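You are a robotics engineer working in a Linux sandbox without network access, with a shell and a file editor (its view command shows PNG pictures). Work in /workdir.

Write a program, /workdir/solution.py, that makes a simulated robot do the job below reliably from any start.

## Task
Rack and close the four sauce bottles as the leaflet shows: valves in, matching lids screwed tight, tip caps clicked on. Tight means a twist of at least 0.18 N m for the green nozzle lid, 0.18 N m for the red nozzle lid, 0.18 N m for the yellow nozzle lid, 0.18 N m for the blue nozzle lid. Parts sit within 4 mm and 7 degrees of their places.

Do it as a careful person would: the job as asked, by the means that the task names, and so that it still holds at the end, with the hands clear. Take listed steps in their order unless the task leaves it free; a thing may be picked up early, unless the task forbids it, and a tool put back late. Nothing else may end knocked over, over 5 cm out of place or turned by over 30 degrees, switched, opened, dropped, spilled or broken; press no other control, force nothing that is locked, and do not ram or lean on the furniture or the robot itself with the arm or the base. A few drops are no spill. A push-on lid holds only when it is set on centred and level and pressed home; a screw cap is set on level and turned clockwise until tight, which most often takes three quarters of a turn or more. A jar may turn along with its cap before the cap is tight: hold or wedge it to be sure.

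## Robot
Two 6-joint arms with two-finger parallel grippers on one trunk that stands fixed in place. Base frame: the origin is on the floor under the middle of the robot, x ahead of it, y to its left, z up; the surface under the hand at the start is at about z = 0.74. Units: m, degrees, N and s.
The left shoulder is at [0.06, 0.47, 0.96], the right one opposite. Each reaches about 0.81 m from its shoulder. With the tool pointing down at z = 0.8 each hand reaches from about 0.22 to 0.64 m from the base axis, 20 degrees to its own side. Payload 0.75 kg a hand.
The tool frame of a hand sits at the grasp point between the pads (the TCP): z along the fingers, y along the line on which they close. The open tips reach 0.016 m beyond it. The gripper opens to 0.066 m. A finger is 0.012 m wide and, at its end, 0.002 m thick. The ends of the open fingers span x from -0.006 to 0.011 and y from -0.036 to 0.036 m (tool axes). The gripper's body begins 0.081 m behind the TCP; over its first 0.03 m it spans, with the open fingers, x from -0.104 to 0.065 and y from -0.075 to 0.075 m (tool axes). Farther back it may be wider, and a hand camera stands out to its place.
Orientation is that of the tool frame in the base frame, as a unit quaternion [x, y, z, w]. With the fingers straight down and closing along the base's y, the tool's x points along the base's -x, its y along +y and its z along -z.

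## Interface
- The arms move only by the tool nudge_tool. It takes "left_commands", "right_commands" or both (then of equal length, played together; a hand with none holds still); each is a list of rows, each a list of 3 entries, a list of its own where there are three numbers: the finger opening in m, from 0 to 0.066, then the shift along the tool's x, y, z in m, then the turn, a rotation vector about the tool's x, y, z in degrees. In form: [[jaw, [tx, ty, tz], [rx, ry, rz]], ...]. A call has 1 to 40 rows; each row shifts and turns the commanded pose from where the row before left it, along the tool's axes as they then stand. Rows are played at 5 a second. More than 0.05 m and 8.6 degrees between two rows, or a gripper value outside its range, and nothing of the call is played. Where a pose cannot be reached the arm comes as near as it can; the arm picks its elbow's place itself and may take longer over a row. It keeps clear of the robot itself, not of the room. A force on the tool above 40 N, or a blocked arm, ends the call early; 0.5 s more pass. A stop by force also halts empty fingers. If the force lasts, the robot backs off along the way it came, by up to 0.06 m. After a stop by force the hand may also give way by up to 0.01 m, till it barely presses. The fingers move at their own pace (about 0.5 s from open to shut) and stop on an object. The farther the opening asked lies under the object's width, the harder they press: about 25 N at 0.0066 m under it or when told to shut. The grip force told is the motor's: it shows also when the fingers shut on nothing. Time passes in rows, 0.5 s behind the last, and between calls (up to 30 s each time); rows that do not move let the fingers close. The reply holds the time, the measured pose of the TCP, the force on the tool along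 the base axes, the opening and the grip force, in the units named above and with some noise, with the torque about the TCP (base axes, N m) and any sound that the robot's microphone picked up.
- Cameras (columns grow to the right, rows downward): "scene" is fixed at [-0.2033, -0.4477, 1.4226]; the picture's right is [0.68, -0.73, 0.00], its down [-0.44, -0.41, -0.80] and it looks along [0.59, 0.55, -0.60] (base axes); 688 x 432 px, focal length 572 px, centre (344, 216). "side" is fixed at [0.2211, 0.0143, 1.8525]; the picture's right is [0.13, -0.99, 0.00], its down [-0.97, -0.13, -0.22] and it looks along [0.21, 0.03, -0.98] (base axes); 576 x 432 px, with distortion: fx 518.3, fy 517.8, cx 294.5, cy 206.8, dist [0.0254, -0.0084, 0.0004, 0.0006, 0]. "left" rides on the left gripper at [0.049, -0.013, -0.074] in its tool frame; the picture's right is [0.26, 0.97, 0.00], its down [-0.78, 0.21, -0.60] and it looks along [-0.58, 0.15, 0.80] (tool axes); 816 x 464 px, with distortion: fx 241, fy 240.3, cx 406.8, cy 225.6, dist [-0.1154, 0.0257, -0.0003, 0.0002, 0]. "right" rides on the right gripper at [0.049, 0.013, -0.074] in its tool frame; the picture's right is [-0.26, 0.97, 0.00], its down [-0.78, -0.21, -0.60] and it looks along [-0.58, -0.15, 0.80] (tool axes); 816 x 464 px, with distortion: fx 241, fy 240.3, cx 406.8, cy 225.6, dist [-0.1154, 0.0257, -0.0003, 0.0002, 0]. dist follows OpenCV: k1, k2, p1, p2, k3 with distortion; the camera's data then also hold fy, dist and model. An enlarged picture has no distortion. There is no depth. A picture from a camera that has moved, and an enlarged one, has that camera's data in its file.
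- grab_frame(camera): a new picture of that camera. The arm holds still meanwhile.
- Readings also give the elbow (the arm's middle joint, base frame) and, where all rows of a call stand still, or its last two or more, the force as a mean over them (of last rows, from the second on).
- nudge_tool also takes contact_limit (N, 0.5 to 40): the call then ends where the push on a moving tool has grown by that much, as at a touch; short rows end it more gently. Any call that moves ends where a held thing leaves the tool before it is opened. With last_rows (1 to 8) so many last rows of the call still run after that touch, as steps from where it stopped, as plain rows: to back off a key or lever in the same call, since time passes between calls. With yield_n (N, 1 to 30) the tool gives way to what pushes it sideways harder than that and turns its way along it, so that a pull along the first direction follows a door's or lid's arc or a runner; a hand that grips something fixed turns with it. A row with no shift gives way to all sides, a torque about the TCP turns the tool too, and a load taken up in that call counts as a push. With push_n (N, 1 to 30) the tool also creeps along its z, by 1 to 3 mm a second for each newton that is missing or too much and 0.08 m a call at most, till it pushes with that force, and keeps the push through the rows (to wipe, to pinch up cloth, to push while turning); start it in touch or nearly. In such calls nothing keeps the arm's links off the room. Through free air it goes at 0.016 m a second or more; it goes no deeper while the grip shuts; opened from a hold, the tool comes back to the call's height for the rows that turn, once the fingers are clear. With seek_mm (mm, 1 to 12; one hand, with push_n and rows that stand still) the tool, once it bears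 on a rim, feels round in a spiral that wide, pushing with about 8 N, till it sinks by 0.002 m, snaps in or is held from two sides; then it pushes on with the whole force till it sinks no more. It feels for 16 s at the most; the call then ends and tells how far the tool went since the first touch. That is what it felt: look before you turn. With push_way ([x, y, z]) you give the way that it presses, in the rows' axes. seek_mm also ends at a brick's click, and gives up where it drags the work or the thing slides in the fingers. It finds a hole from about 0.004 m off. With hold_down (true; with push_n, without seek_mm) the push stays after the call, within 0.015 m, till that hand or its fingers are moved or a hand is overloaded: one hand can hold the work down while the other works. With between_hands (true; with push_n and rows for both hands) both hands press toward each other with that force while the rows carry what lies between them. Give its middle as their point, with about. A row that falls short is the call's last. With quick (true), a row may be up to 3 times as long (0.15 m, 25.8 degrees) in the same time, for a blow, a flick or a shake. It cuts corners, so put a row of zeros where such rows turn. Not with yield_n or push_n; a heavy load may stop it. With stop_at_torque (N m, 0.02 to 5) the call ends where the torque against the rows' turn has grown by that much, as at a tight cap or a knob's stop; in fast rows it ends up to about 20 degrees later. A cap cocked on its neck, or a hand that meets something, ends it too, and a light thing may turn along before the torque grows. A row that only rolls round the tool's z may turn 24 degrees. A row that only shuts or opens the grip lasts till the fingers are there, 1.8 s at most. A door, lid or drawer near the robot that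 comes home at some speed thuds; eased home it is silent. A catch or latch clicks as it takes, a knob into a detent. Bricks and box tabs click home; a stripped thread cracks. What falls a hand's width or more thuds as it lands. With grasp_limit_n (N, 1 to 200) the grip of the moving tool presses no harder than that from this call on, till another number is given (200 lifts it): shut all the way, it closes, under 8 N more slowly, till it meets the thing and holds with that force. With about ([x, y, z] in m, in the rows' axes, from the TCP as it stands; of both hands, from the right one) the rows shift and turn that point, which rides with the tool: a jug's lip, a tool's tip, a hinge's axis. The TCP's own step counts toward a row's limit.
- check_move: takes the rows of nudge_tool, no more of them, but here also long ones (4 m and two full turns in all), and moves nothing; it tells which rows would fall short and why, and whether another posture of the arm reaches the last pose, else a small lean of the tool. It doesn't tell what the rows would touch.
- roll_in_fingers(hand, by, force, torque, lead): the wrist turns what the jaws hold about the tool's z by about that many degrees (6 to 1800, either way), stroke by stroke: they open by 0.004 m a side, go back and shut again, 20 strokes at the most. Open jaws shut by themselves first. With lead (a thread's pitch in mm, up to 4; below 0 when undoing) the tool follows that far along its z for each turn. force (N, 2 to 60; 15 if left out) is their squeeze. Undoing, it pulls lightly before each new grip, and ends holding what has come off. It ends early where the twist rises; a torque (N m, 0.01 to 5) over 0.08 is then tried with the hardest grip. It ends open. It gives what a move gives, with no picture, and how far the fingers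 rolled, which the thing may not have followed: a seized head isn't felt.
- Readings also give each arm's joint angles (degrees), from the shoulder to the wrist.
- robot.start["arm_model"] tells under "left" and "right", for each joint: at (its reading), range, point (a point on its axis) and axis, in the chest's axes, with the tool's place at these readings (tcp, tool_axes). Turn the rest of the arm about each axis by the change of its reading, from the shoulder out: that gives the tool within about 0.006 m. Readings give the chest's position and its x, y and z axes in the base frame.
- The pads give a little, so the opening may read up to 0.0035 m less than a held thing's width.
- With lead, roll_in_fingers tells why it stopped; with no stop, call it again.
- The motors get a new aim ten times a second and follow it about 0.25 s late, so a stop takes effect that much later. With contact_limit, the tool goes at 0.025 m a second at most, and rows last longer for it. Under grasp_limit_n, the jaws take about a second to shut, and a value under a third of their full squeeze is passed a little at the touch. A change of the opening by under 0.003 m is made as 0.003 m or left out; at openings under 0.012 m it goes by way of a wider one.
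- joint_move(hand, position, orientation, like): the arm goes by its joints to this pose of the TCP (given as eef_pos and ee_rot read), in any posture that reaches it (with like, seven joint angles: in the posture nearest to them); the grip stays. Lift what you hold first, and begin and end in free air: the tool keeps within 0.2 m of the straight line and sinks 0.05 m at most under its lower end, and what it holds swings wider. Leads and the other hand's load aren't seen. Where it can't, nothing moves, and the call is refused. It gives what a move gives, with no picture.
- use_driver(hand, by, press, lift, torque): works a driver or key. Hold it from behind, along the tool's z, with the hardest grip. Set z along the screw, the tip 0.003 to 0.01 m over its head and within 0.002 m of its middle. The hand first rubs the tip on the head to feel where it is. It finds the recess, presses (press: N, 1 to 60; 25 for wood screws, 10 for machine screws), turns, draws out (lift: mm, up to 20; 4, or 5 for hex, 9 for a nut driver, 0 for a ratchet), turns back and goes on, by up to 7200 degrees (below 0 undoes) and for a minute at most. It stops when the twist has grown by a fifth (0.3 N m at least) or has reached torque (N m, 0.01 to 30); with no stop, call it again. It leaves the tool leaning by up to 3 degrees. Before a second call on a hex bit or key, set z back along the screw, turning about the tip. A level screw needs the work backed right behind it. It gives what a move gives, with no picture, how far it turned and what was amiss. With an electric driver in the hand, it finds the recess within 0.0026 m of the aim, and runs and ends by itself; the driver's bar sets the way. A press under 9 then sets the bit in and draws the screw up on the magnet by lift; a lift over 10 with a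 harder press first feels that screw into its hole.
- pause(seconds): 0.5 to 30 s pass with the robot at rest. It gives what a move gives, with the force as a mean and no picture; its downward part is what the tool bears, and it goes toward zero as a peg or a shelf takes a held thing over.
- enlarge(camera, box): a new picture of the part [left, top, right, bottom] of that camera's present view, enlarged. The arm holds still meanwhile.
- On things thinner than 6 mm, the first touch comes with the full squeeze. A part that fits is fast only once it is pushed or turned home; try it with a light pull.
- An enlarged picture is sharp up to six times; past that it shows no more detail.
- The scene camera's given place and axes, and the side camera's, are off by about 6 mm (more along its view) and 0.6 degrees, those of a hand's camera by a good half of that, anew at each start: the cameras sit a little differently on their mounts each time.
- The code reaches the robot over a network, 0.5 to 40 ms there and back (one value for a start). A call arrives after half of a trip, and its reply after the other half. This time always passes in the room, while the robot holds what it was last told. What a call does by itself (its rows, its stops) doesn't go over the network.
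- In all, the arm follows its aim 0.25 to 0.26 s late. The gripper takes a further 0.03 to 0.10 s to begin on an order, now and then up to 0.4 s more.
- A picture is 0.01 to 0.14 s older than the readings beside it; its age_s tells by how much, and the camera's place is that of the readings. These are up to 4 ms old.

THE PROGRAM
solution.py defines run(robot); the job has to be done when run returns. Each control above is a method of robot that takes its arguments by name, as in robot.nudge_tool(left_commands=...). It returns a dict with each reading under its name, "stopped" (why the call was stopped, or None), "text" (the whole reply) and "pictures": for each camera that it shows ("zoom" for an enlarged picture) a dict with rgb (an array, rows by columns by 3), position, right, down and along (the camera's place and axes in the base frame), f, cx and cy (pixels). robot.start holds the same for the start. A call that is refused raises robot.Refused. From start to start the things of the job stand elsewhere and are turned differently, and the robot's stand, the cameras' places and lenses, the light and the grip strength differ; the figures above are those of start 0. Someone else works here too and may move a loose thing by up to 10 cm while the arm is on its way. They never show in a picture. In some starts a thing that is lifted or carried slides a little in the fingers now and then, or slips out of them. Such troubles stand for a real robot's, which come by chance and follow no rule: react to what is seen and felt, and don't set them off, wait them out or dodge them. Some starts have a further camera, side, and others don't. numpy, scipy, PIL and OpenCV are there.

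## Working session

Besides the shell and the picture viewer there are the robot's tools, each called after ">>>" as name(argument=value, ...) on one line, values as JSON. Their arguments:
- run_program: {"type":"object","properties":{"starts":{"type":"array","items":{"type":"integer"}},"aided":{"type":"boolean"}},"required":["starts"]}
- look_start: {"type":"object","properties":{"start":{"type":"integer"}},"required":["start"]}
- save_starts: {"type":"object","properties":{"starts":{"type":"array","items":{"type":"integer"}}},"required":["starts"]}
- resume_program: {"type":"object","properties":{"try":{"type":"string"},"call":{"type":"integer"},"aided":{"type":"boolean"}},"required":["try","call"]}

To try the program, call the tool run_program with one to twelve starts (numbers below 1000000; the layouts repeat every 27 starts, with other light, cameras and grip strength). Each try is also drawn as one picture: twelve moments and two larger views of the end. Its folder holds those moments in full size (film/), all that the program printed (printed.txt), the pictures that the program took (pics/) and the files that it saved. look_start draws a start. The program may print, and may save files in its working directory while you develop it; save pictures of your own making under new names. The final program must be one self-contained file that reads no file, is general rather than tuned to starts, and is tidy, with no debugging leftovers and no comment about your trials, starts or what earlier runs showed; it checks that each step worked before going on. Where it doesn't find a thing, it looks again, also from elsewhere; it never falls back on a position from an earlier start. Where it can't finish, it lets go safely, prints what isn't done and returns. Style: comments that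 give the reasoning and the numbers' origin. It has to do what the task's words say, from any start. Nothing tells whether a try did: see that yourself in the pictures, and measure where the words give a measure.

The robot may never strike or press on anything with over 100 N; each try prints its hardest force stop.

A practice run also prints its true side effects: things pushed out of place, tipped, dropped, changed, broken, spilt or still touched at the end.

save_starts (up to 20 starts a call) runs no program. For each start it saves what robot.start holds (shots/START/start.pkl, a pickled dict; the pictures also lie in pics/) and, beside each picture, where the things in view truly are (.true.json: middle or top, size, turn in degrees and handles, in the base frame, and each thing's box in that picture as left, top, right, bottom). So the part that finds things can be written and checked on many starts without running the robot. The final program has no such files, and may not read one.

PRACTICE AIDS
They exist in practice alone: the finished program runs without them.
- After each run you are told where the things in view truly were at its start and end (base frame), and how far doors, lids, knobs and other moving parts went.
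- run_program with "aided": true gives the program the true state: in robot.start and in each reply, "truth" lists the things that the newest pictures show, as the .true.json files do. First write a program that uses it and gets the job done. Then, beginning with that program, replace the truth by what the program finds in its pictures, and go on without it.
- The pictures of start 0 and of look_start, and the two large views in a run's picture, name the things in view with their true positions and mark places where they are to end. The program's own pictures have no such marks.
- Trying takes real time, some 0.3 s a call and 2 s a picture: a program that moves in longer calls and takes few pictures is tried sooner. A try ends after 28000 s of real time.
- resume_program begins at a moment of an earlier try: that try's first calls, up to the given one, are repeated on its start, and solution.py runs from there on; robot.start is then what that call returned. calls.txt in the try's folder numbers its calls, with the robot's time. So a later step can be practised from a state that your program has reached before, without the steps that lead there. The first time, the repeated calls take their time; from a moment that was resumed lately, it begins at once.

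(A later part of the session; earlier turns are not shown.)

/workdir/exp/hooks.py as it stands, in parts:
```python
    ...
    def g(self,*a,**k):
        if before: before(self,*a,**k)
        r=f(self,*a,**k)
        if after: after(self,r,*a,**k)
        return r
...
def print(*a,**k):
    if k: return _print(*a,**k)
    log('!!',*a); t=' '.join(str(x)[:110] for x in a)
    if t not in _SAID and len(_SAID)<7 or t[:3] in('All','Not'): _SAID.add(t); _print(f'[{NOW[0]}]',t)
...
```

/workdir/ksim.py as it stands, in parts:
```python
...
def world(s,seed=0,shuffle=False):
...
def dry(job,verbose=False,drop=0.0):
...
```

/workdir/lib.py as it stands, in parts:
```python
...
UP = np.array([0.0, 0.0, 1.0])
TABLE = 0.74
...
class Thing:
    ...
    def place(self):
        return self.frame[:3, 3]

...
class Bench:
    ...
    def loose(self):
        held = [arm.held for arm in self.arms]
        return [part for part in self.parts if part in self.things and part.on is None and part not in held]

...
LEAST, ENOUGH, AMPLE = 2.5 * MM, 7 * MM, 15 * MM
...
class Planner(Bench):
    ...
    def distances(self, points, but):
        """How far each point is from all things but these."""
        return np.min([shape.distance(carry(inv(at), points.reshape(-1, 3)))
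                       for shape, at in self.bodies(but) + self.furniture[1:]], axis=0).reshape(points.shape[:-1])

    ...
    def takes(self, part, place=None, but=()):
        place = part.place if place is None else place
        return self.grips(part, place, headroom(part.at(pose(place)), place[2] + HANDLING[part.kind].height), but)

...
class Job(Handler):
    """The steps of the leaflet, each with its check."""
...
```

>>> run_program(starts=[74,44,38,42,50,53])

```text
start 74: the program ran to its end; ended at 2242 s after 1305 calls; force stops 1, the hardest at 40 N; side effects: none; picture: runs/045_start74/film.png
truly, at the start (base frame, m): black bottle plate middle [0.472, -0.071, 0.745], turned -88.0 degrees; mint sauce bottle middle [0.689, 0.276, 0.807], turned -84.0 degrees; drip valve middle [0.407, 0.285, 0.751], turned 126.0 degrees; red wine jus bottle middle [0.482, 0.207, 0.807], turned 1.0 degrees; drip valve middle [0.6, 0.322, 0.751], turned -25.0 degrees; mustard bottle middle [0.589, 0.234, 0.807], turned 37.0 degrees; drip valve middle [0.384, -0.344, 0.751], turned -22.0 degrees; aioli bottle middle [0.432, 0.368, 0.807], turned 36.0 degrees; drip valve middle [0.46, -0.339, 0.751], turned -11.0 degrees; green nozzle lid middle [0.629, -0.25, 0.767], turned 153.0 degrees; green tip cap middle [0.681, -0.142, 0.75], turned -71.0 degrees; red nozzle lid middle [0.64, -0.354, 0.767], turned 155.0 degrees; red tip cap middle [0.478, 0.137, 0.75], turned 45.0 degrees; yellow nozzle lid middle [0.777, -0.294, 0.767], turned 123.0 degrees; yellow tip cap middle [0.425, 0.169, 0.75], turned -136.0 degrees; blue nozzle lid middle [0.532, -0.316, 0.767], turned -72.0 degrees
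truly, at the end (base frame, m): black bottle plate middle [0.612, -0.015, 0.797], turned -90.0 degrees; mint sauce bottle middle [0.613, 0.093, 0.817], turned 90.0 degrees; drip valve middle [0.613, 0.093, 0.886], turned 149.0 degrees; red wine jus bottle middle [0.611, 0.022, 0.817], turned 8.0 degrees; drip valve middle [0.611, 0.023, 0.886], turned -19.0 degrees; mustard bottle middle [0.611, -0.052, 0.817], turned 157.0 degrees; drip valve middle [0.613, -0.124, 0.886], turned -173.0 degrees; aioli bottle middle [0.612, -0.123, 0.817], turned -97.0 degrees; drip valve middle [0.612, -0.052, 0.886], turned -24.0 degrees; green nozzle lid middle [0.613, 0.093, 0.897], turned -92.0 degrees; green tip cap middle [0.613, 0.093, 0.924], turned 179.0 degrees; red nozzle lid middle [0.611, 0.022, 0.897], turned -9.0 degrees; red tip cap middle [0.611, 0.022, 0.924], turned 96.0 degrees; yellow nozzle lid middle [0.611, -0.052, 0.897], turned 126.0 degrees; yellow tip cap middle [0.611, -0.052, 0.924], turned 124.0 degrees; blue nozzle lid middle [0.612, -0.123, 0.897], turned -155.0 degrees
[166] a move was stopped: stopped in row 4 (right hand): the held thing left the tool; the commanded pose is now the
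[343] no longer where it was: valve
[483] the fingers shut to 0.0366 m on the red lid's cone
[576] a move was stopped: stopped in row 10 (left hand): the force on the tool passed its limit at 40 N (the reading
[1305] All four bottles are racked and closed.

start 44: the program ran to its end; ended at 1767 s after 1033 calls; force stops 0; side effects: none; picture: runs/045_start44/film.png
truly, at the start (base frame, m): black bottle plate middle [0.428, -0.044, 0.745], turned -93.0 degrees; mint sauce bottle middle [0.335, 0.284, 0.807], turned 162.0 degrees; drip valve middle [0.442, 0.327, 0.751], turned 121.0 degrees; red wine jus bottle middle [0.742, 0.269, 0.807], turned 153.0 degrees; drip valve middle [0.518, 0.33, 0.751], turned -120.0 degrees; mustard bottle middle [0.631, 0.269, 0.807], turned 131.0 degrees; drip valve middle [0.312, -0.035, 0.751], turned 7.0 degrees; aioli bottle middle [0.431, 0.228, 0.807], turned 70.0 degrees; drip valve middle [0.472, -0.325, 0.751], turned 168.0 degrees; green nozzle lid middle [0.325, -0.244, 0.767], turned 172.0 degrees; green tip cap middle [0.641, -0.153, 0.75], turned 148.0 degrees; red nozzle lid middle [0.709, -0.366, 0.767], turned -139.0 degrees; red tip cap middle [0.334, 0.113, 0.75], turned -174.0 degrees; yellow nozzle lid middle [0.576, -0.365, 0.767], turned -29.0 degrees; yellow tip cap middle [0.341, -0.129, 0.75], turned -31.0 degrees; blue nozzle lid middle [0.659, -0.259, 0.767], turned -106.0 degrees
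truly, at the end (base frame, m): black bottle plate middle [0.562, -0.016, 0.797], turned -90.0 degrees; mint sauce bottle middle [0.563, 0.092, 0.817], turned -99.0 degrees; drip valve middle [0.561, -0.123, 0.886], turned -119.0 degrees; red wine jus bottle middle [0.563, 0.022, 0.817], turned -60.0 degrees; drip valve middle [0.562, 0.093, 0.886], turned 101.0 degrees; mustard bottle middle [0.562, -0.052, 0.817], turned -154.0 degrees; drip valve middle [0.563, 0.022, 0.886], turned -87.0 degrees; aioli bottle middle [0.561, -0.123, 0.817], turned 174.0 degrees; drip valve middle [0.562, -0.052, 0.886], turned 7.0 degrees; green nozzle lid middle [0.563, 0.092, 0.897], turned -37.0 degrees; green tip cap middle [0.563, 0.092, 0.924], turned 158.0 degrees; red nozzle lid middle [0.563, 0.022, 0.897], turned -130.0 degrees; red tip cap middle [0.563, 0.022, 0.924], turned -94.0 degrees; yellow nozzle lid middle [0.562, -0.052, 0.897], turned -142.0 degrees; yellow tip cap middle [0.562, -0.052, 0.924], turned 38.0 degrees; blue nozzle lid middle [0.561, -0.123, 0.897], turned -113.0 degrees
[1033] All four bottles are racked and closed.

start 38: the program ran to its end; ended at 1612 s after 930 calls; force stops 0; side effects: none; picture: runs/045_start38/film.png
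truly, at the start (base frame, m): black bottle plate middle [0.448, -0.027, 0.745], turned -90.0 degrees; mint sauce bottle middle [0.675, 0.401, 0.807], turned -61.0 degrees; drip valve middle [0.343, 0.124, 0.751], turned -173.0 degrees; red wine jus bottle middle [0.38, 0.294, 0.807], turned 165.0 degrees; drip valve middle [0.588, 0.365, 0.751], turned -166.0 degrees; mustard bottle middle [0.485, 0.292, 0.807], turned -81.0 degrees; drip valve middle [0.654, -0.123, 0.751], turned -121.0 degrees; aioli bottle middle [0.45, 0.377, 0.807], turned -10.0 degrees; drip valve middle [0.345, -0.2, 0.751], turned 99.0 degrees; green nozzle lid middle [0.418, -0.286, 0.767], turned 105.0 degrees; green tip cap middle [0.321, 0.032, 0.75], turned -65.0 degrees; red nozzle lid middle [0.591, -0.254, 0.767], turned -93.0 degrees; red tip cap middle [0.647, 0.106, 0.75], turned 85.0 degrees; yellow nozzle lid middle [0.682, -0.287, 0.767], turned 135.0 degrees; yellow tip cap middle [0.34, 0.182, 0.75], turned 92.0 degrees; blue nozzle lid middle [0.516, -0.286, 0.767], turned 158.0 degrees
truly, at the end (base frame, m): black bottle plate middle [0.563, 0.035, 0.797], turned -90.0 degrees; mint sauce bottle middle [0.564, 0.142, 0.817], turned 64.0 degrees; drip valve middle [0.563, 0.0, 0.886], turned -58.0 degrees; red wine jus bottle middle [0.563, 0.071, 0.817], turned 143.0 degrees; drip valve middle [0.563, 0.142, 0.886], turned -94.0 degrees; mustard bottle middle [0.562, 0.0, 0.817], turned 128.0 degrees; drip valve middle [0.562, 0.071, 0.886], turned -65.0 degrees; aioli bottle middle [0.562, -0.074, 0.817], turned -18.0 degrees; drip valve middle [0.562, -0.074, 0.886], turned -18.0 degrees; green nozzle lid middle [0.564, 0.142, 0.897], turned 172.0 degrees;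 green tip cap middle [0.564, 0.142, 0.924], turned 36.0 degrees; red nozzle lid middle [0.563, 0.071, 0.897], turned 99.0 degrees; red tip cap middle [0.679, 0.148, 0.75], turned 45.0 degrees; yellow nozzle lid middle [0.562, 0.0, 0.897], turned -135.0 degrees; blue nozzle lid middle [0.562, -0.074, 0.897], turned 61.0 degrees; blue tip cap middle [0.562, -0.074, 0.924], turned -114.0 degrees
[830] no longer where it was: red cap
[926] no hand has room for the red cap
[930] Not done: red cap

start 42: the program ran to its end; ended at 1427 s after 892 calls; force stops 0; side effects: none; picture: runs/045_start42/film.png
truly, at the start (base frame, m): black bottle plate middle [0.388, -0.115, 0.745], turned -90.0 degrees; mint sauce bottle middle [0.52, 0.22, 0.807], turned -91.0 degrees; drip valve middle [0.637, 0.203, 0.751], turned -84.0 degrees; red wine jus bottle middle [0.441, 0.114, 0.807], turned -99.0 degrees; drip valve middle [0.34, 0.13, 0.751], turned -107.0 degrees; mustard bottle middle [0.567, 0.143, 0.807], turned -86.0 degrees; drip valve middle [0.311, -0.273, 0.751], turned 91.0 degrees; aioli bottle middle [0.4, 0.22, 0.807], turned -109.0 degrees; drip valve middle [0.585, -0.459, 0.751], turned -72.0 degrees; green nozzle lid middle [0.456, -0.377, 0.767], turned 89.0 degrees; green tip cap middle [0.508, -0.331, 0.75], turned -1.0 degrees; red nozzle lid middle [0.694, -0.366, 0.767], turned 153.0 degrees; red tip cap middle [0.305, -0.155, 0.75], turned 33.0 degrees; yellow nozzle lid middle [0.361, -0.426, 0.767], turned 44.0 degrees; yellow tip cap middle [0.276, 0.005, 0.75], turned 77.0 degrees; blue nozzle lid middle [0.563, -0.356, 0.767], turned -85.0 degrees
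truly, at the end (base frame, m): black bottle plate middle [0.512, -0.116, 0.797], turned -90.0 degrees; mint sauce bottle middle [0.512, -0.009, 0.817], turned 133.0 degrees; drip valve middle [0.512, -0.008, 0.886], turned 37.0 degrees; red wine jus bottle middle [0.513, -0.079, 0.817], turned 115.0 degrees; drip valve middle [0.514, -0.079, 0.886], turned 23.0 degrees; mustard bottle middle [0.513, -0.152, 0.817], turned 67.0 degrees; drip valve middle [0.512, -0.151, 0.886], turned -122.0 degrees; aioli bottle middle [0.512, -0.225, 0.817], turned 56.0 degrees; drip valve middle [0.513, -0.224, 0.886], turned 159.0 degrees; green nozzle lid middle [0.512, -0.009, 0.897], turned 25.0 degrees; green tip cap middle [0.512, -0.009, 0.924], turned -50.0 degrees; red nozzle lid middle [0.513, -0.079, 0.897], turned -171.0 degrees; red tip cap middle [0.513, -0.079, 0.924], turned -37.0 degrees; yellow nozzle lid middle [0.513, -0.152, 0.897], turned -57.0 degrees; yellow tip cap middle [0.513, -0.152, 0.924], turned 50.0 degrees; blue nozzle lid middle [0.512, -0.225, 0.897], turned -49.0 degrees
[892] All four bottles are racked and closed.

start 50: the program ran to its end; ended at 1561 s after 941 calls; force stops 0; side effects: none; picture: runs/045_start50/film.png
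truly, at the start (base frame, m): black bottle plate middle [0.388, -0.001, 0.745], turned -91.0 degrees; mint sauce bottle middle [0.669, 0.331, 0.807], turned 19.0 degrees; drip valve middle [0.611, 0.424, 0.751], turned 71.0 degrees; red wine jus bottle middle [0.419, 0.285, 0.807], turned -114.0 degrees; drip valve middle [0.296, 0.245, 0.751], turned -33.0 degrees; mustard bottle middle [0.324, 0.416, 0.807], turned -91.0 degrees; drip valve middle [0.304, 0.09, 0.751], turned 86.0 degrees; aioli bottle middle [0.436, 0.38, 0.807], turned -119.0 degrees; drip valve middle [0.457, -0.338, 0.751], turned 56.0 degrees; green nozzle lid middle [0.331, -0.305, 0.767], turned 174.0 degrees; green tip cap middle [0.322, -0.15, 0.75], turned 90.0 degrees; red nozzle lid middle [0.43, -0.243, 0.767], turned -35.0 degrees; red tip cap middle [0.453, -0.171, 0.75], turned -62.0 degrees; yellow nozzle lid middle [0.582, -0.215, 0.767], turned 133.0 degrees; yellow tip cap middle [0.589, -0.122, 0.75], turned 161.0 degrees; blue nozzle lid middle [0.576, -0.296, 0.767], turned -171.0 degrees
truly, at the end (base frame, m): black bottle plate middle [0.513, 0.034, 0.797], turned -90.0 degrees; mint sauce bottle middle [0.513, 0.142, 0.817], turned 152.0 degrees; drip valve middle [0.513, 0.143, 0.886], turned 109.0 degrees; red wine jus bottle middle [0.514, 0.069, 0.817], turned -45.0 degrees; drip valve middle [0.514, -0.002, 0.886], turned -62.0 degrees; mustard bottle middle [0.513, -0.002, 0.817], turned -119.0 degrees; drip valve middle [0.514, 0.07, 0.886], turned 161.0 degrees; aioli bottle middle [0.513, -0.074, 0.817], turned -84.0 degrees; drip valve middle [0.514, -0.074, 0.886], turned 140.0 degrees; green nozzle lid middle [0.513, 0.142, 0.897], turned -120.0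 degrees; green tip cap middle [0.513, 0.142, 0.924], turned 170.0 degrees; red nozzle lid middle [0.514, 0.069, 0.897], turned -104.0 degrees; red tip cap middle [0.514, 0.069, 0.924], turned -91.0 degrees; yellow nozzle lid middle [0.513, -0.002, 0.897], turned 5.0 degrees; yellow tip cap middle [0.513, -0.002, 0.924], turned 151.0 degrees; blue nozzle lid middle [0.513, -0.074, 0.897], turned 96.0 degrees
[566] no longer where it was: green lid
[941] All four bottles are racked and closed.

start 53: the program ran to its end; ended at 1591 s after 957 calls; force stops 0; side effects: none; picture: runs/045_start53/film.png
truly, at the start (base frame, m): black bottle plate middle [0.39, 0.099, 0.745], turned -88.0 degrees; mint sauce bottle middle [0.734, 0.338, 0.807], turned -62.0 degrees; drip valve middle [0.292, 0.297, 0.751], turned -155.0 degrees; red wine jus bottle middle [0.288, 0.063, 0.807], turned -72.0 degrees; drip valve middle [0.289, 0.371, 0.751], turned -39.0 degrees; mustard bottle middle [0.632, 0.34, 0.807], turned -62.0 degrees; drip valve middle [0.299, -0.304, 0.751], turned -153.0 degrees; aioli bottle middle [0.437, 0.342, 0.807], turned -39.0 degrees; drip valve middle [0.388, -0.147, 0.751], turned -124.0 degrees; green nozzle lid middle [0.427, -0.227, 0.767], turned 178.0 degrees; green tip cap middle [0.272, -0.181, 0.75], turned -162.0 degrees; red nozzle lid middle [0.526, -0.232, 0.767], turned -79.0 degrees; red tip cap middle [0.579, -0.307, 0.75], turned -11.0 degrees; yellow nozzle lid middle [0.393, -0.301, 0.767], turned 11.0 degrees; yellow tip cap middle [0.552, -0.171, 0.75], turned -92.0 degrees; blue nozzle lid middle [0.668, -0.266, 0.767], turned -62.0 degrees
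truly, at the end (base frame, m): black bottle plate middle [0.512, 0.034, 0.797], turned -90.0 degrees; mint sauce bottle middle [0.513, 0.143, 0.817], turned -3.0 degrees; drip valve middle [0.513, 0.143, 0.886], turned -155.0 degrees; red wine jus bottle middle [0.511, 0.07, 0.817], turned 175.0 degrees; drip valve middle [0.511, -0.075, 0.886], turned 104.0 degrees; mustard bottle middle [0.513, -0.002, 0.817], turned -1.0 degrees; drip valve middle [0.513, -0.001, 0.886], turned -79.0 degrees; aioli bottle middle [0.511, -0.075, 0.817], turned 39.0 degrees; green nozzle lid middle [0.513, 0.143, 0.897], turned 139.0 degrees; green tip cap middle [0.513, 0.143, 0.924], turned -164.0 degrees; red nozzle lid middle [0.511, 0.07, 0.897], turned -161.0 degrees; red tip cap middle [0.511, 0.07, 0.924], turned -52.0 degrees; yellow nozzle lid middle [0.513, -0.002, 0.897], turned 73.0 degrees; yellow tip cap middle [0.513, -0.002, 0.924], turned -111.0 degrees; blue nozzle lid middle [0.511, -0.075, 0.897], turned -42.0 degrees; blue tip cap middle [0.511, -0.075, 0.924], turned 128.0 degrees
[276] the valve is not seen where it was
[957] All four bottles are racked and closed.
```

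View /workdir/runs/045_start38/film.png

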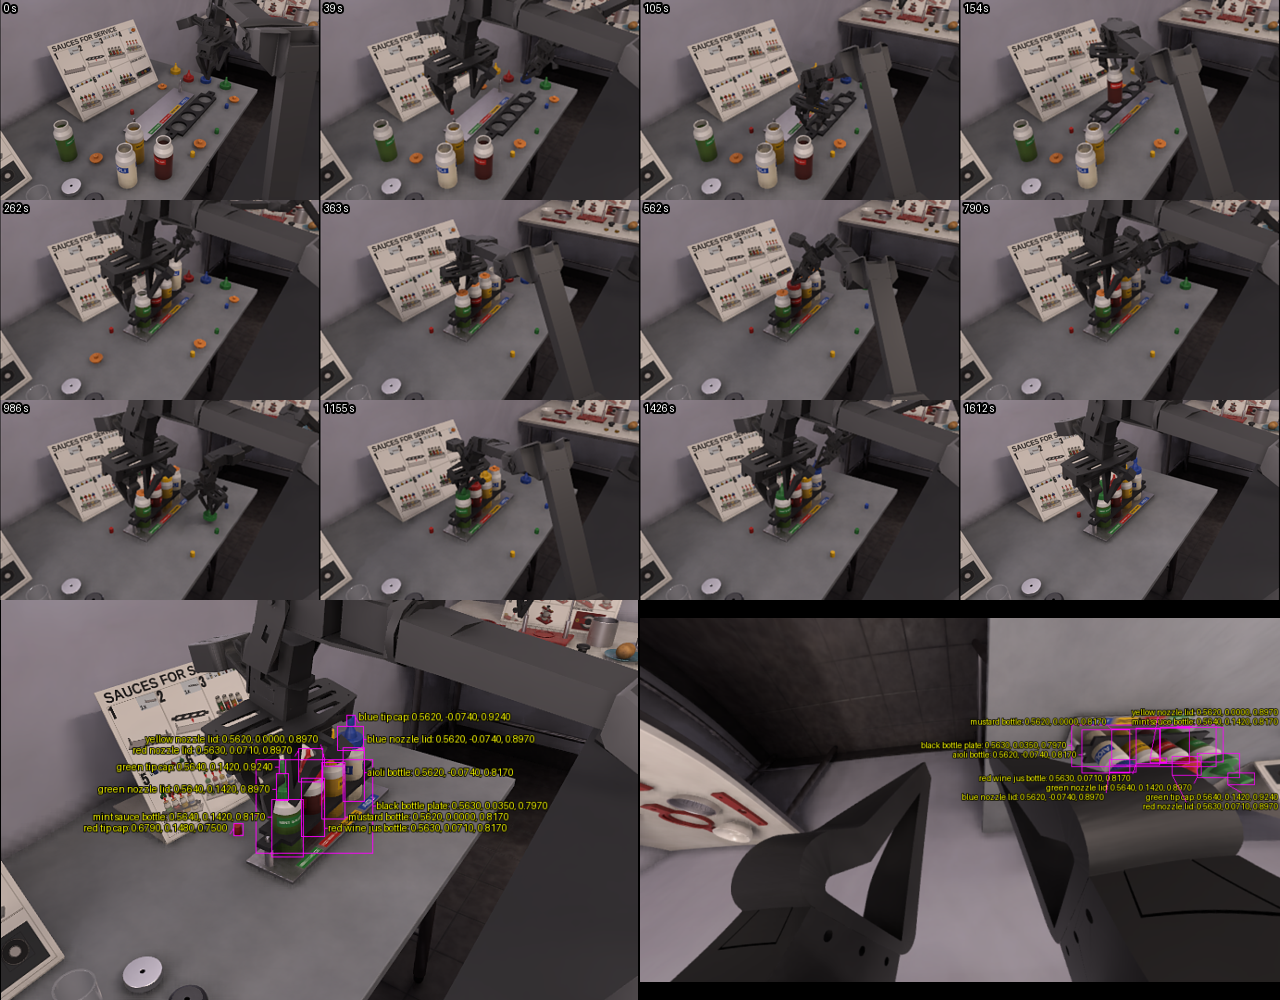

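```bash
cd /workdir; ls runs/045_start38 | head -50; grep -n -E "red cap|RELOCATE|=====|!!|SEEK|EXAMINE|examined" runs/045_start38/dev.txt | cut -c1-220 | head -90
```

```text
calls.pkl
calls.txt
dev.txt
film
film.png
fit
job_bottleblue_142.key
job_bottleblue_142.pkl
job_bottlegreen_119.key
job_bottlegreen_119.pkl
job_bottlered_82.key
job_bottlered_82.pkl
job_capblue_899.key
job_capblue_899.pkl
job_capgreen_877.key
job_capgreen_877.pkl
job_capred_827.key
job_capred_827.pkl
job_capred_926.key
job_capred_926.pkl
job_capyellow_854.key
job_capyellow_854.pkl
job_lidblue_691.key
job_lidblue_691.pkl
job_lidgreen_555.key
job_lidgreen_555.pkl
job_lidred_270.key
job_lidred_270.pkl
job_lidyellow_421.key
job_lidyellow_421.pkl
job_platered_40.key
job_platered_40.pkl
job_valveblue_247.key
job_valveblue_247.pkl
job_valvegreen_224.key
job_valvegreen_224.pkl
job_valvered_180.key
job_valvered_180.pkl
pics
printed.txt
solution.py
12:[39]   cand red cap [(0.82, 0.81)]
15:[39] detect [('green cap', [320.2, 30.0]), ('red cap', [645.2, 100.0]), ('yellow cap', [340.2, 180.0]), ('blue cap', [347.7, -137.5])]
17:[40] ===== plate red cpu 18 real 113
18:[40] RELOCATE red cap
19:[40] FETCH red cap [646.5, 101.7, 740.0] angle 0 left tilt 35 35 h -30 -70 room 7.7 to [640.9, 232.0, 752.0]
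20:[42]   look l red cap  0.98 60 [0.8, 0.3, -2.6, -0.1, -0.1, -0.0]
21:[42]   stands red cap [647.4, 101.5, 737.4]
22:[44]   look l red cap  0.52 191 [-1.1, -0.2, 1.7, -0.0, -0.3, -0.0]
23:[44]   stands red cap [646.3, 101.9, 739.2]
26:[49]   look l red cap held 0.56 164 [0.0, 0.0, -0.1, -0.5, 0.4, 0.0]
27:[52]   look l red cap held 0.64 191 [0.1, 0.0, -0.1, 0.1, -0.8, -0.0]
30:[56]   look l red cap  0.65 241 [-0.2, -0.4, -0.1, 0.4, -1.1, 0.0]
31:[56]   stands red cap [640.2, 231.4, 739.3]
48:[82] ===== bottle red cpu 24 real 199
68:[100] ===== bottle yellow cpu 26 real 246
87:[119] ===== bottle green cpu 29 real 288
107:[142] ===== bottle blue cpu 31 real 339
108:[142] RELOCATE blue bottle
142:[180] ===== valve red cpu 35 real 419
160:[199] ===== valve yellow cpu 38 real 446
179:[224] ===== valve green cpu 40 real 490
198:[247] ===== valve blue cpu 42 real 529
217:[270] ===== lid red cpu 44 real 568
283:[421] ===== lid yellow cpu 53 real 1133
346:[555] ===== lid green cpu 61 real 1679
347:[555] RELOCATE green lid
417:[691] ===== lid blue cpu 70 real 2158
477:[827] ===== cap red cpu 77 real 2697
478:[827] FETCH red cap [640.2, 231.4, 739.3] angle 0 left tilt 30 30 h -70 -40 room 15.0 to [560.6, 68.0, 925.5]
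479:[830]   gone? red cap True None
480:[830] !! no longer where it was: red cap
482:[834] ===== cap red cpu 77 real 2714
483:[834] SEEK cap [('red cap', 0)]
484:[850] EXAMINE red cap [678.4, 144.5, 740.0] [90, 180]
491:[853]   examined True 0 [679.0, 143.6, 738.5] 0
493:[854] ===== cap yellow cpu 80 real 2752
513:[877] ===== cap green cpu 81 real 2807
533:[899] ===== cap blue cpu 83 real 2858
553:[926] ===== cap red cpu 85 real 2916
554:[926] !! no hand has room for the red cap
556:[930] ===== cap red cpu 85 real 2920
557:[930] !! no hand has room for the red cap
559:[930] ===== cap red cpu 85 real 2921
560:[930] !! no hand has room for the red cap
562:[930] ===== cap red cpu 85 real 2921
563:[930] !! no hand has room for the red cap
565:[930] ===== cap red cpu 85 real 2921
566:[930] !! no hand has room for the red cap
568:[930] ===== cap red cpu 85 real 2921
569:[930] !! no hand has room for the red cap
571:[930] !! Not done: red cap
```

```bash
cd /workdir && cat ksim.py | cut -c1-260; grep -n -B6 -A12 -E "!! (the fingers shut|a move was stopped: stopped in row 10)" runs/045_start74/dev.txt | cut -c1-200
```

```text
# kinematic dry run of the job logic with perfect tracking and vision
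from dev import *
import sys,time,lib,types,traceback
def world(s,seed=0,shuffle=False):
    rng=np.random.default_rng(1000*seed+s)
    start=pickle.load(open(f'shots/{s%27}/start.pkl','rb'))
    job=Job(types.SimpleNamespace(start=start)); x,y,a=RACKS[s%27]
    job.rack=Thing('rack',level(x,y,yaw=np.radians(a)))
    job.leaflet=Thing('leaflet',job.rack.frame@pickle.load(open('leaflets.pkl','rb'))[s%27])
    job.furniture=FURNITURE+[(b,pose(job.rack.place*[1,1,0])) for b,_ in NEIGHBOURS]
    job.things=[job.rack]; T=true_things(s)
    for p in job.parts:
        m=[t for t in T if (t.kind,t.colour)==(p.kind,p.colour)]
        if m: T.remove(m[0]); p.frame=m[0].frame; job.things.append(p)
    if abs(yaw_of(job.plate.frame))>1.6: job.plate.frame=job.plate.frame@level(0,0,0,np.pi)
    # leaflet must not stand on parts
    for _ in range(30):
        P=np.vstack([p.corners() for p in job.things]); 
        if LEAFLET.distance(carry(inv(job.leaflet.frame),P)).min()>0.012: break
        job.leaflet.frame=pose((0.005,0,0))@job.leaflet.frame
    job.things.append(job.leaflet)
    places=[p.place.copy() for p in job.things if p.round]
    if shuffle: job.things=[t for t in job.things if not t.round]
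    for p in job.lost():
        while True:
            s2=rng.integers(27); c=[t for t in true_things(s2) if t.kind==p.kind]
            q=c[rng.integers(len(c))].place+np.r_[x-RACKS[s2][0],y-RACKS[s2][1],0]+np.r_[rng.normal(0,0.008,2),0]
            if q[0]>0.22 and job.distances(np.array([q+UP*0.005]),[])[0]>p.shape.radius+0.018: break
        p.frame=level(*q); job.things.append(p)
    for a in job.arms: a.error=rng.normal(0,0.6,18)*ARM_SPREAD; a.aim=a.joints=a.joints_for(job.home(a),a.joints_for(between(a.tool,job.home(a),0.5),a.joints))
    job.rng=rng
    return job
def dry(job,verbose=False,drop=0.0):
    S=types.SimpleNamespace(calls=0,rows=0,pics=0,moves=[],strokes=[],bad=[],lid=None,turned=collections.Counter(),true={},drops=[],right=[],armed=False,width=0,fresh=False)
    rng=job.rng
    def play(aims,still=1,**k):
        S.calls+=1; n=0
        for i in range(max(map(len,aims.values()))):
            c=max(a.rows_needed(p[i]) if i<len(p) else 1 for a,p in aims.items()); n+=c
            for a,p in aims.items():
                if i<len(p): a.aim=p[i]
        S.rows+=n+still+2.5
        for a,p in aims.items():
            if p: a.joints=a.goal
            if a.jaw: a.width=a.jaw
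            elif not a.held and not (S.width==0): a.width=S.width
            a.heard+='snap'
        return 'stop_at_torque' in k and S.turned[S.lid]>560
    lib.play=play; Arm.anchor=lambda s:None
    def look(self,arm,thing,reach,spread,points=None,view=None,frame=None):
        S.pics+=view is None; self.bodies(); f=thing.frame if frame is None else frame
        if thing.kind=='lid' and thing.on and thing.kind=='lid': f=f.copy(); f[2,3]=thing.on.place[2]+max(0.1205,0.127-S.turned[thing]/90*MM)
        if thing is arm.held and thing.round and S.fresh: S.fresh=False; f=arm.tool@pose(PAD)@twist(rng.normal(0,1,6)*[1.2e-3,0,1.2e-3,0.005,0.02,0])@pose(-PAD)@arm.in_hand
        if thing is not arm.held and f[2,3]<TABLE: f=raised(f,TABLE-f[2,3])
        return Fit(f.copy(),0.8,200,1)
    Bench.look=look
    def glance(self,arm): S.pics+=1; return 1
    Bench.glance=glance; Bench.survey=lambda s:None
    keep={n:getattr(Job,n) for n in ('fetch','strokes','stroke','grasp','take_plate','seek','examine','travel','unload','screw')}
    def fetch(s,p,m):
        S.moves.append((p.name,m.arm.hand[0],int(round(tilt_of(m.take))),int(round(tilt_of(m.put))),int(p.angle),round(float(m.room)*1000,1))); verbose and print(S.moves[-1],(p.place*1000).round(),(m.put[:3,3]*1000).round()); r=keep['fetch'](s,p,m); S.armed=rn
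    def strokes(s,l): r=keep['strokes'](s,l); S.strokes.append((r[0].hand[0],int(r[1]),int(np.ptp(r[2])),int(np.ptp(r[3])))); return r
    def stroke(s,arm,lid,grip,span,*a,**k): S.lid=lid; S.width=width_of(lid); r=keep['stroke'](s,arm,lid,grip,span,*a,**k); S.turned[lid]+=np.ptp(span); return r
    def grasp(s,p,m): S.width=m.width; S.fresh=True; return keep['grasp'](s,p,m)
    def take_plate(s):
        keep['take_plate'](s)
        for a in s.arms: a.width=TAB
    def travel(s,arm,goal):
        if S.armed and arm.held:
            S.armed=False; p=arm.held; c=between(arm.tool,goal,rng.uniform(0.2,0.6))[:3,3]
            for k in range(500):
                t=p.at(level(*(c[:2]+rng.normal(0,0.04+k*2e-4,2)),yaw=rng.uniform(0,6.3)),rng.choice(HANDLING[p.kind].rests))
                if t.place[0]>s.rack.place[0]-0.26 and t.place[1]>s.rack.place[1]-0.36 and s.distances(carry(t.placed()[0][1],p.shape.skin),[p]).min()>0.001: break
            S.true[p]=t; S.drops.append((p.name,int(t.angle))); verbose and print('DROP',S.drops[-1],t.place.round(3),round(np.degrees(yaw_of(t.frame)))); arm.width=0; S.width=0
            raise Trouble('slip')
        keep['travel'](s,arm,goal)
    def unload(s,arm):
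        p=arm.held
        if holds(arm):
            b=arm.tool@arm.in_hand; how=HANDLING[p.kind]; a=lean(b); mid=carry(b,UP*p.shape.height/2)
            S.true[p]=p.at(level(*mid[:2],yaw=np.arctan2(b[1,2],b[0,2])),0 if a<how.rights+3 else min(how.rests,key=lambda r:abs(r-a)))
        keep['unload'](s,arm)
    def examine(s,p,place,rests):
        n=0
        for m in itertools.islice(s.viewpoints(p,place),4):
            s.park(s.other(m.arm)); m.arm.jaw=OPEN
            with contextlib.suppress(NoWay): s.travel(m.arm,m.take); n+=1
            if n==2: break
        if n<2: S.bad.append(f'{n} viewpoints')
        p.lay(S.true[p].frame,S.true[p].angle); s.things.append(p); return True
    def seek(s,kind):
        for p in s.lost(): examine(s,p,S.true[p].place,[])
    for n in keep:
        if n in locals(): setattr(Job,n,locals()[n])
    lib.print=lambda *a:(str(a[0])!='slip' and S.bad.append(str(a[0])),verbose and print(*a))
    try: job.work()
    except Exception: S.bad.append(traceback.format_exc()[-900:])
    for n,f in keep.items(): setattr(Job,n,f)
    return S
if __name__=='__main__':
  import os
  seed=int(os.environ.get('SEED',0)); drop=float(os.environ.get('DROP',0)); sh=bool(os.environ.get('SHUF'))
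  for s in map(int,sys.argv[1:]):
    job=world(s,seed,sh); t0=time.time(); S=dry(job,len(sys.argv)==2,drop)
    done=sum(job.is_done(k,c) for k in KINDS[1:] for c in COLOURS)
    print(s,(job.rack.place[:2]).round(2),'OK' if done==16 else f'FAIL {done}','cpu',round(time.time()-t0),'calls',S.calls,'s',int(S.rows/5),'moves',len(S.moves),'low',[(m[0],m[5]) for m in S.moves if m[5]<4],'tilt',[m[3] for m in S.moves if 'bottle' in m[0]][
345-[469]   stroke 12.0 full False M 0.18 F 17 z 873.4
346-[473]   look l red lid  0.58 456 [-0.6, 0.3, -0.4, 0.2, 0.6, 0.0]
347-[473]   stands red lid [612.2, 23.3, 873.0]
348-[477]   stroke 12.0 full False M 0.11 F 17 z 873.0
349-[481]   look l red lid  0.61 484 [-0.1, -0.9, -0.7, 0.1, 0.6, 0.0]
350-[481]   stands red lid [612.1, 22.4, 872.3]
351:[483] !! the fingers shut to 0.0366 m on the red lid's cone
352-[483] RECOVER
353-[488] checkpoint lidred
354-[488] ===== lid red cpu 65 real 1201
355-[488] STROKES red lid left 45 [-10, -70] [-20, -60]
356-[490]   look l red lid  0.57 404 [0.3, -0.0, 0.1, 0.1, -0.1, 0.0]
357-[490]   stands red lid [612.4, 22.4, 872.3]
358-[493]   look l red lid  0.6 464 [0.2, -0.2, -0.2, 0.1, 0.6, 0.0]
359-[493]   stands red lid [612.6, 22.2, 872.1]
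360-[497]   stroke 12.0 full False M 0.14 F 15 z 872.1
361-[501]   look l red lid  0.62 476 [-0.2, -0.0, -0.6, 0.1, 0.5, -0.0]
362-[501]   stands red lid [612.3, 22.2, 871.5]
363-[505]   stroke 12.0 full False M 0.35 F 15 z 871.5
--
384-[561]   stroke 30.0 full False M 0.42 F 33 z 871.1
385-[565]   look l red lid  0.62 475 [-0.3, -0.6, 0.1, 0.2, 0.6, -0.0]
386-[565]   stands red lid [611.7, 22.5, 871.2]
387-[569]   stroke 30.2803 full False M 0.43 F 35 z 871.2
388-[573]   look l red lid  0.58 440 [0.5, -0.8, -0.0, 0.1, 0.5, 0.0]
389-[573]   stands red lid [612.2, 21.7, 871.2]
390:[576] !! a move was stopped: stopped in row 10 (left hand): the force on the tool passed its limit at 40 N (the readings are from after the stop); the commanded pose is now the measured one
391-[576] RECOVER
392-[581] checkpoint lidred
393-[581] ===== lid red cpu 70 real 1578
394-[581] STROKES red lid left 45 [-10, -70] [-20, -60]
395-[583]   look l red lid  0.58 408 [0.1, 0.6, -0.2, 0.1, -0.0, 0.0]
396-[583]   stands red lid [612.4, 22.4, 871.0]
397-[586]   look l red lid  0.56 435 [0.2, -0.1, -0.1, 0.1, 0.5, 0.0]
398-[586]   stands red lid [612.5, 22.2, 870.9]
399-[590]   stroke 12.0 full False M 0.24 F 17 z 870.9
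400-[594]   look l red lid  0.57 443 [1.1, 0.5, -0.0, 0.0, 0.6, -0.0]
401-[594]   stands red lid [613.6, 22.8, 870.9]
402-[598]   stroke 12.0 full False M 0.27 F 19 z 870.9
```

```bash
cd /workdir && for d in runs/03[3-9]_* runs/04*; do [ -f $d/dev.txt ] && grep -h -E "!! (no longer|the .* is not seen where it was)|examined True|^\[[0-9]+\] FETCH" $d/dev.txt | grep -B1 -A1 -E "!! " | cut -c1-90 | sed "s|^|$(basename $d) |" | grep -v -- "--$"; done | head -120
```

```text
033_start20 [52] FETCH green cap [679.8, -137.4, 740.0] angle 0 right tilt 40 40 h 40 -10 room 3.9 to 
033_start20 [57] !! the green cap is not seen where it was
033_start20 [83]   examined True 90 [679.1, -138.2, 739.7] -136
033_start3 [368] FETCH yellow lid [246.1, -390.8, 740.0] angle 0 right tilt -25 -25 h 20 -50 room 15.
033_start3 [380] !! the yellow bottle is not seen where it was
033_start3 [410]   examined True 0 [242.7, -392.1, 742.6] 0
033_start3 [410] FETCH yellow lid [242.7, -392.1, 742.6] angle 0 right tilt -20 -20 h 20 -50 room 13.
033_start3 [421] !! the yellow bottle is not seen where it was
033_start3 [452]   examined True 0 [241.6, -392.9, 742.9] 0
033_start3 [452] FETCH yellow lid [241.6, -392.9, 742.9] angle 0 right tilt -30 -30 h 10 -50 room 15.
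033_start3 [465] !! the yellow bottle is not seen where it was
033_start3 [496]   examined True 0 [238.4, -392.7, 743.0] 0
033_start3 [666] FETCH yellow lid [238.4, -392.7, 743.0] angle 0 right tilt -20 -20 h 20 -50 room 13.
033_start3 [680] !! the yellow bottle is not seen where it was
033_start3 [710]   examined True 0 [235.5, -393.1, 742.5] 0
033_start3 [710] FETCH yellow lid [235.5, -393.1, 742.5] angle 0 right tilt -20 -20 h 20 -50 room 13.
033_start3 [724] !! the yellow bottle is not seen where it was
033_start3 [756]   examined True 0 [234.6, -394.9, 742.4] 0
033_start3 [756] FETCH yellow lid [234.6, -394.9, 742.4] angle 0 right tilt -25 -25 h 20 130 room 13.
033_start3 [770] !! the yellow bottle is not seen where it was
033_start3 [800]   examined True 0 [232.7, -396.5, 742.7] 0
033_start3 [800] FETCH yellow lid [232.7, -396.5, 742.7] angle 0 right tilt -20 -20 h 20 -50 room 12.
033_start3 [812] !! the yellow bottle is not seen where it was
033_start3 [843]   examined True 0 [232.9, -399.6, 742.7] 0
033_start3 [843] FETCH yellow lid [232.9, -399.6, 742.7] angle 0 right tilt -30 -30 h 20 -40 room 10.
033_start3 [856] !! the yellow bottle is not seen where it was
033_start3 [941]   examined True 0 [230.4, -400.2, 743.0] 0
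033_start3 [941] FETCH yellow lid [230.4, -400.2, 743.0] angle 0 right tilt -20 -20 h 20 -50 room 12.
033_start3 [953] !! the yellow bottle is not seen where it was
033_start3 [983]   examined True 0 [231.2, -401.0, 742.4] 0
034_start11 [350] FETCH red lid [314.8, 240.1, 739.5] angle 122 left tilt -8 -40 h -83 -140 room 15.0 
034_start11 [369] !! the red lid is not seen where it was set down
034_start11 [397]   examined True 122 [443.0, 159.5, 739.6] 99
035_start27 [261] FETCH valve [470.2, -306.4, 740.0] angle 0 right tilt 30 30 h 100 50 room 14.9 to [5
035_start27 [264] !! no longer where it was: valve
035_start27 [289]   examined True 0 [507.2, -268.7, 740.9] 0
035_start32 [638] FETCH red cap [293.5, -167.9, 740.0] angle 0 right tilt 45 45 h 130 70 room 11.7 to 
035_start32 [640] !! no longer where it was: red cap
035_start32 [794] FETCH yellow cap [248.1, 65.9, 740.0] angle 0 right tilt 30 30 h 130 50 room 14.9 to
035_start43 [424] FETCH valve [671.2, 335.5, 740.0] angle 0 left tilt 35 35 h 40 -50 room 14.0 to [614
035_start43 [427] !! no longer where it was: valve
035_start43 [452]   examined True 0 [631.8, 369.5, 740.0] 0
035_start47 [737] FETCH blue cap [389.4, 77.9, 740.0] angle 0 right tilt 30 30 h 100 30 room 14.2 to [
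035_start47 [740] !! no longer where it was: blue cap
035_start47 [766]   examined True 0 [403.3, -12.7, 742.0] 0
035_start49 [787] FETCH blue cap [259.8, 106.5, 740.0] angle 0 right tilt 20 20 h 110 50 room 15.0 to 
035_start49 [790] !! no longer where it was: blue cap
035_start49 [815]   examined True 180 [213.7, 64.1, 720.9] 0
035_start49 [815] FETCH blue cap [213.7, 64.1, 720.9] angle 180 left tilt 15 15 h -180 -80 room 11.5 t
035_start49 [820] !! the blue cap is not seen where it was
035_start49 [848]   examined True 180 [213.3, 63.8, 727.6] 0
035_start49 [863] FETCH blue cap [212.1, 64.8, 731.5] angle 180 left tilt -35 55 h -40 -120 room 7.9 t
035_start49 [868] !! the blue cap is not seen where it was
035_start49 [895]   examined True 180 [214.6, 64.7, 727.4] 0
036_start32 [365] FETCH yellow lid [301.0, -227.0, 740.0] angle 0 right tilt 35 35 h 130 80 room 14.6 
036_start32 [368] !! no longer where it was: yellow lid
036_start32 [395]   examined True 0 [243.9, -239.6, 741.6] 0
036_start47 [57] FETCH green cap [681.2, -139.1, 736.0] angle 0 right tilt 40 40 h 40 -40 room 0.6 to 
036_start47 [59] !! no longer where it was: green cap
036_start47 [84]   examined True 0 [679.5, -208.2, 737.8] 0
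036_start49 [198] FETCH valve [260.6, -281.6, 740.0] angle 0 right tilt 30 30 h 130 40 room 11.8 to [4
036_start49 [201] !! no longer where it was: valve
036_start49 [226]   examined True 0 [308.1, -260.9, 740.5] 0
041_start52 [704] FETCH blue lid [743.7, -270.8, 740.0] angle 0 right tilt 40 40 h 10 -10 room 7.1 to 
041_start52 [707] !! no longer where it was: blue lid
041_start52 [732]   examined True 0 [683.1, -201.0, 738.2] 0
041_start58 [389] FETCH yellow lid [699.7, -271.7, 740.0] angle 0 right tilt 40 40 h 50 60 room 11.0 t
041_start58 [392] !! no longer where it was: yellow lid
041_start58 [417]   examined True 0 [756.9, -244.0, 737.3] 0
041_start68 [560] FETCH green lid [364.1, -45.9, 741.2] angle 0 left tilt 25 25 h -10 -40 room 15.0 to
041_start68 [563] !! no longer where it was: blue lid
041_start68 [589]   examined True 0 [428.8, -209.6, 741.4] 0
041_start70 [622] FETCH green lid [523.3, -308.7, 740.0] angle 0 right tilt 5 5 h 20 50 room 13.8 to [
041_start70 [633] !! no longer where it was: red cap
041_start70 [661]   examined True 0 [523.1, -311.0, 740.4] 0
044_start67 [277] FETCH red lid [493.3, -291.8, 740.0] angle 0 right tilt 35 35 h 100 40 room 13.7 to 
044_start67 [280] !! no longer where it was: red lid
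044_start67 [305]   examined True 0 [560.1, -302.1, 740.4] 0
045_start38 [827] FETCH red cap [640.2, 231.4, 739.3] angle 0 left tilt 30 30 h -70 -40 room 15.0 to [
045_start38 [830] !! no longer where it was: red cap
045_start38 [853]   examined True 0 [679.0, 143.6, 738.5] 0
045_start50 [563] FETCH green lid [329.9, -2.7, 741.4] angle 0 left tilt 5 5 h -60 -40 room 15.0 to [5
045_start50 [566] !! no longer where it was: green lid
045_start50 [593]   examined True 0 [403.5, -46.1, 740.1] 0
045_start53 [270] FETCH valve [325.2, -0.9, 741.8] angle 0 right tilt 20 20 h 0 40 room 14.8 to [518.0
045_start53 [276] !! the valve is not seen where it was
045_start53 [304]   examined True 0 [418.1, 20.4, 740.8] 0
045_start74 [340] FETCH valve [383.7, -343.7, 740.0] angle 0 right tilt 30 30 h -70 30 room 14.5 to [6
045_start74 [343] !! no longer where it was: valve
045_start74 [368]   examined True 0 [474.0, -339.5, 741.6] 0
```

```bash
cd /workdir && cat > t73.py <<'E'
# where can a moved target end up, and is there a grip there?  collects world states
from ksim import *
import copy as cp
out=[]
for s in map(int,sys.argv[2:]):
    job=world(s); rng=np.random.default_rng(s); states=[]
    f0=Job.fetch
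    def fetch(self,p,m):
        n=bad=0
        if p.on is None:
          for _ in range(200):
            if n>=24: break
            a=rng.uniform(0,6.283); q=p.place+rng.uniform(0.05,0.1)*np.array([np.cos(a),np.sin(a),0]); q[2]=TABLE
            rel=q-self.rack.place
            if rel[0]<-0.28+p.shape.radius or rel[1]<-0.385+p.shape.radius: continue
            if self.distances(np.array([q+UP*0.005,q+UP*p.shape.height]),[p]).min()<p.shape.radius+0.008: continue
            n+=1
            if rel[0]<-0.02 and q[0]>0.27 and -0.33<rel[1]<0.33 and abs(rel[0])>0.13: continue
            room=max(g.room.max() for g in self.takes(p,q,self.loose()))
            if room<LEAST:
                bad+=room<=0
                out.append(dict(s=s,kind=p.kind,colour=p.colour,q=q,rel=rel,room=room,things=[(t.kind,t.frame.copy(),t.bodies) for t in self.things if t is not p and (t.on or not t.round)],err=[a.error for a in self.arms],src=p.place-self.rack.place))
          states.append(bad/max(n,1))
        return f0(self,p,m)
    Job.fetch=fetch
    t0=time.time(); S=dry(job); Job.fetch=f0
    print(s,job.rack.place[:2].round(2),'P(no room | one move)',round(np.mean(states),3),'cpu',round(time.time()-t0),S.bad[:1],flush=True)
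pickle.dump(out,open(sys.argv[1],'wb'))
E
export OMP_NUM_THREADS=1; python3 t73.py /tmp/sh1.pkl 0 1 2 3 4 5 6 7 8 9 10 11 12 13 > /tmp/k1.txt 2>&1 & python3 t73.py /tmp/sh2.pkl 14 15 16 17 18 19 20 21 22 23 24 25 26 > /tmp/k2.txt 2>&1; wait; cat /tmp/k1.txt /tmp/k2.txt | cut -c1-200
```

```text
0 [0.56 0.04] P(no room | one move) 0.024 cpu 26 []
1 [0.44 0.04] P(no room | one move) 0.0 cpu 31 []
2 [0.51 0.04] P(no room | one move) 0.0 cpu 34 []
3 [ 0.46 -0.05] P(no room | one move) 0.0 cpu 37 []
4 [0.57 0.04] P(no room | one move) 0.008 cpu 29 []
5 [0.46 0.09] P(no room | one move) 0.0 cpu 40 []
6 [0.46 0.03] P(no room | one move) 0.021 cpu 32 []
7 [0.5  0.03] P(no room | one move) 0.016 cpu 34 []
8 [ 0.46 -0.01] P(no room | one move) 0.024 cpu 34 []
9 [ 0.46 -0.02] P(no room | one move) 0.02 cpu 34 []
10 [ 0.55 -0.12] P(no room | one move) 0.0 cpu 32 []
11 [0.55 0.05] P(no room | one move) 0.05 cpu 25 []
12 [0.56 0.09] P(no room | one move) 0.027 cpu 32 []
13 [0.46 0.02] P(no room | one move) 0.052 cpu 33 []
14 [ 0.57 -0.02] P(no room | one move) 0.006 cpu 30 []
15 [ 0.51 -0.11] P(no room | one move) 0.0 cpu 32 []
16 [ 0.61 -0.01] P(no room | one move) 0.017 cpu 28 []
17 [ 0.56 -0.03] P(no room | one move) 0.013 cpu 26 []
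18 [0.5  0.03] P(no room | one move) 0.0 cpu 29 []
19 [ 0.52 -0.06] P(no room | one move) 0.02 cpu 28 []
20 [ 0.61 -0.01] P(no room | one move) 0.038 cpu 31 []
21 [0.45 0.1 ] P(no room | one move) 0.014 cpu 39 []
22 [0.47 0.08] P(no room | one move) 0.009 cpu 35 []
23 [0.52 0.02] P(no room | one move) 0.021 cpu 29 []
24 [0.52 0.04] P(no room | one move) 0.025 cpu 28 []
25 [ 0.57 -0.01] P(no room | one move) 0.025 cpu 31 []
26 [0.52 0.03] P(no room | one move) 0.006 cpu 32 []
```

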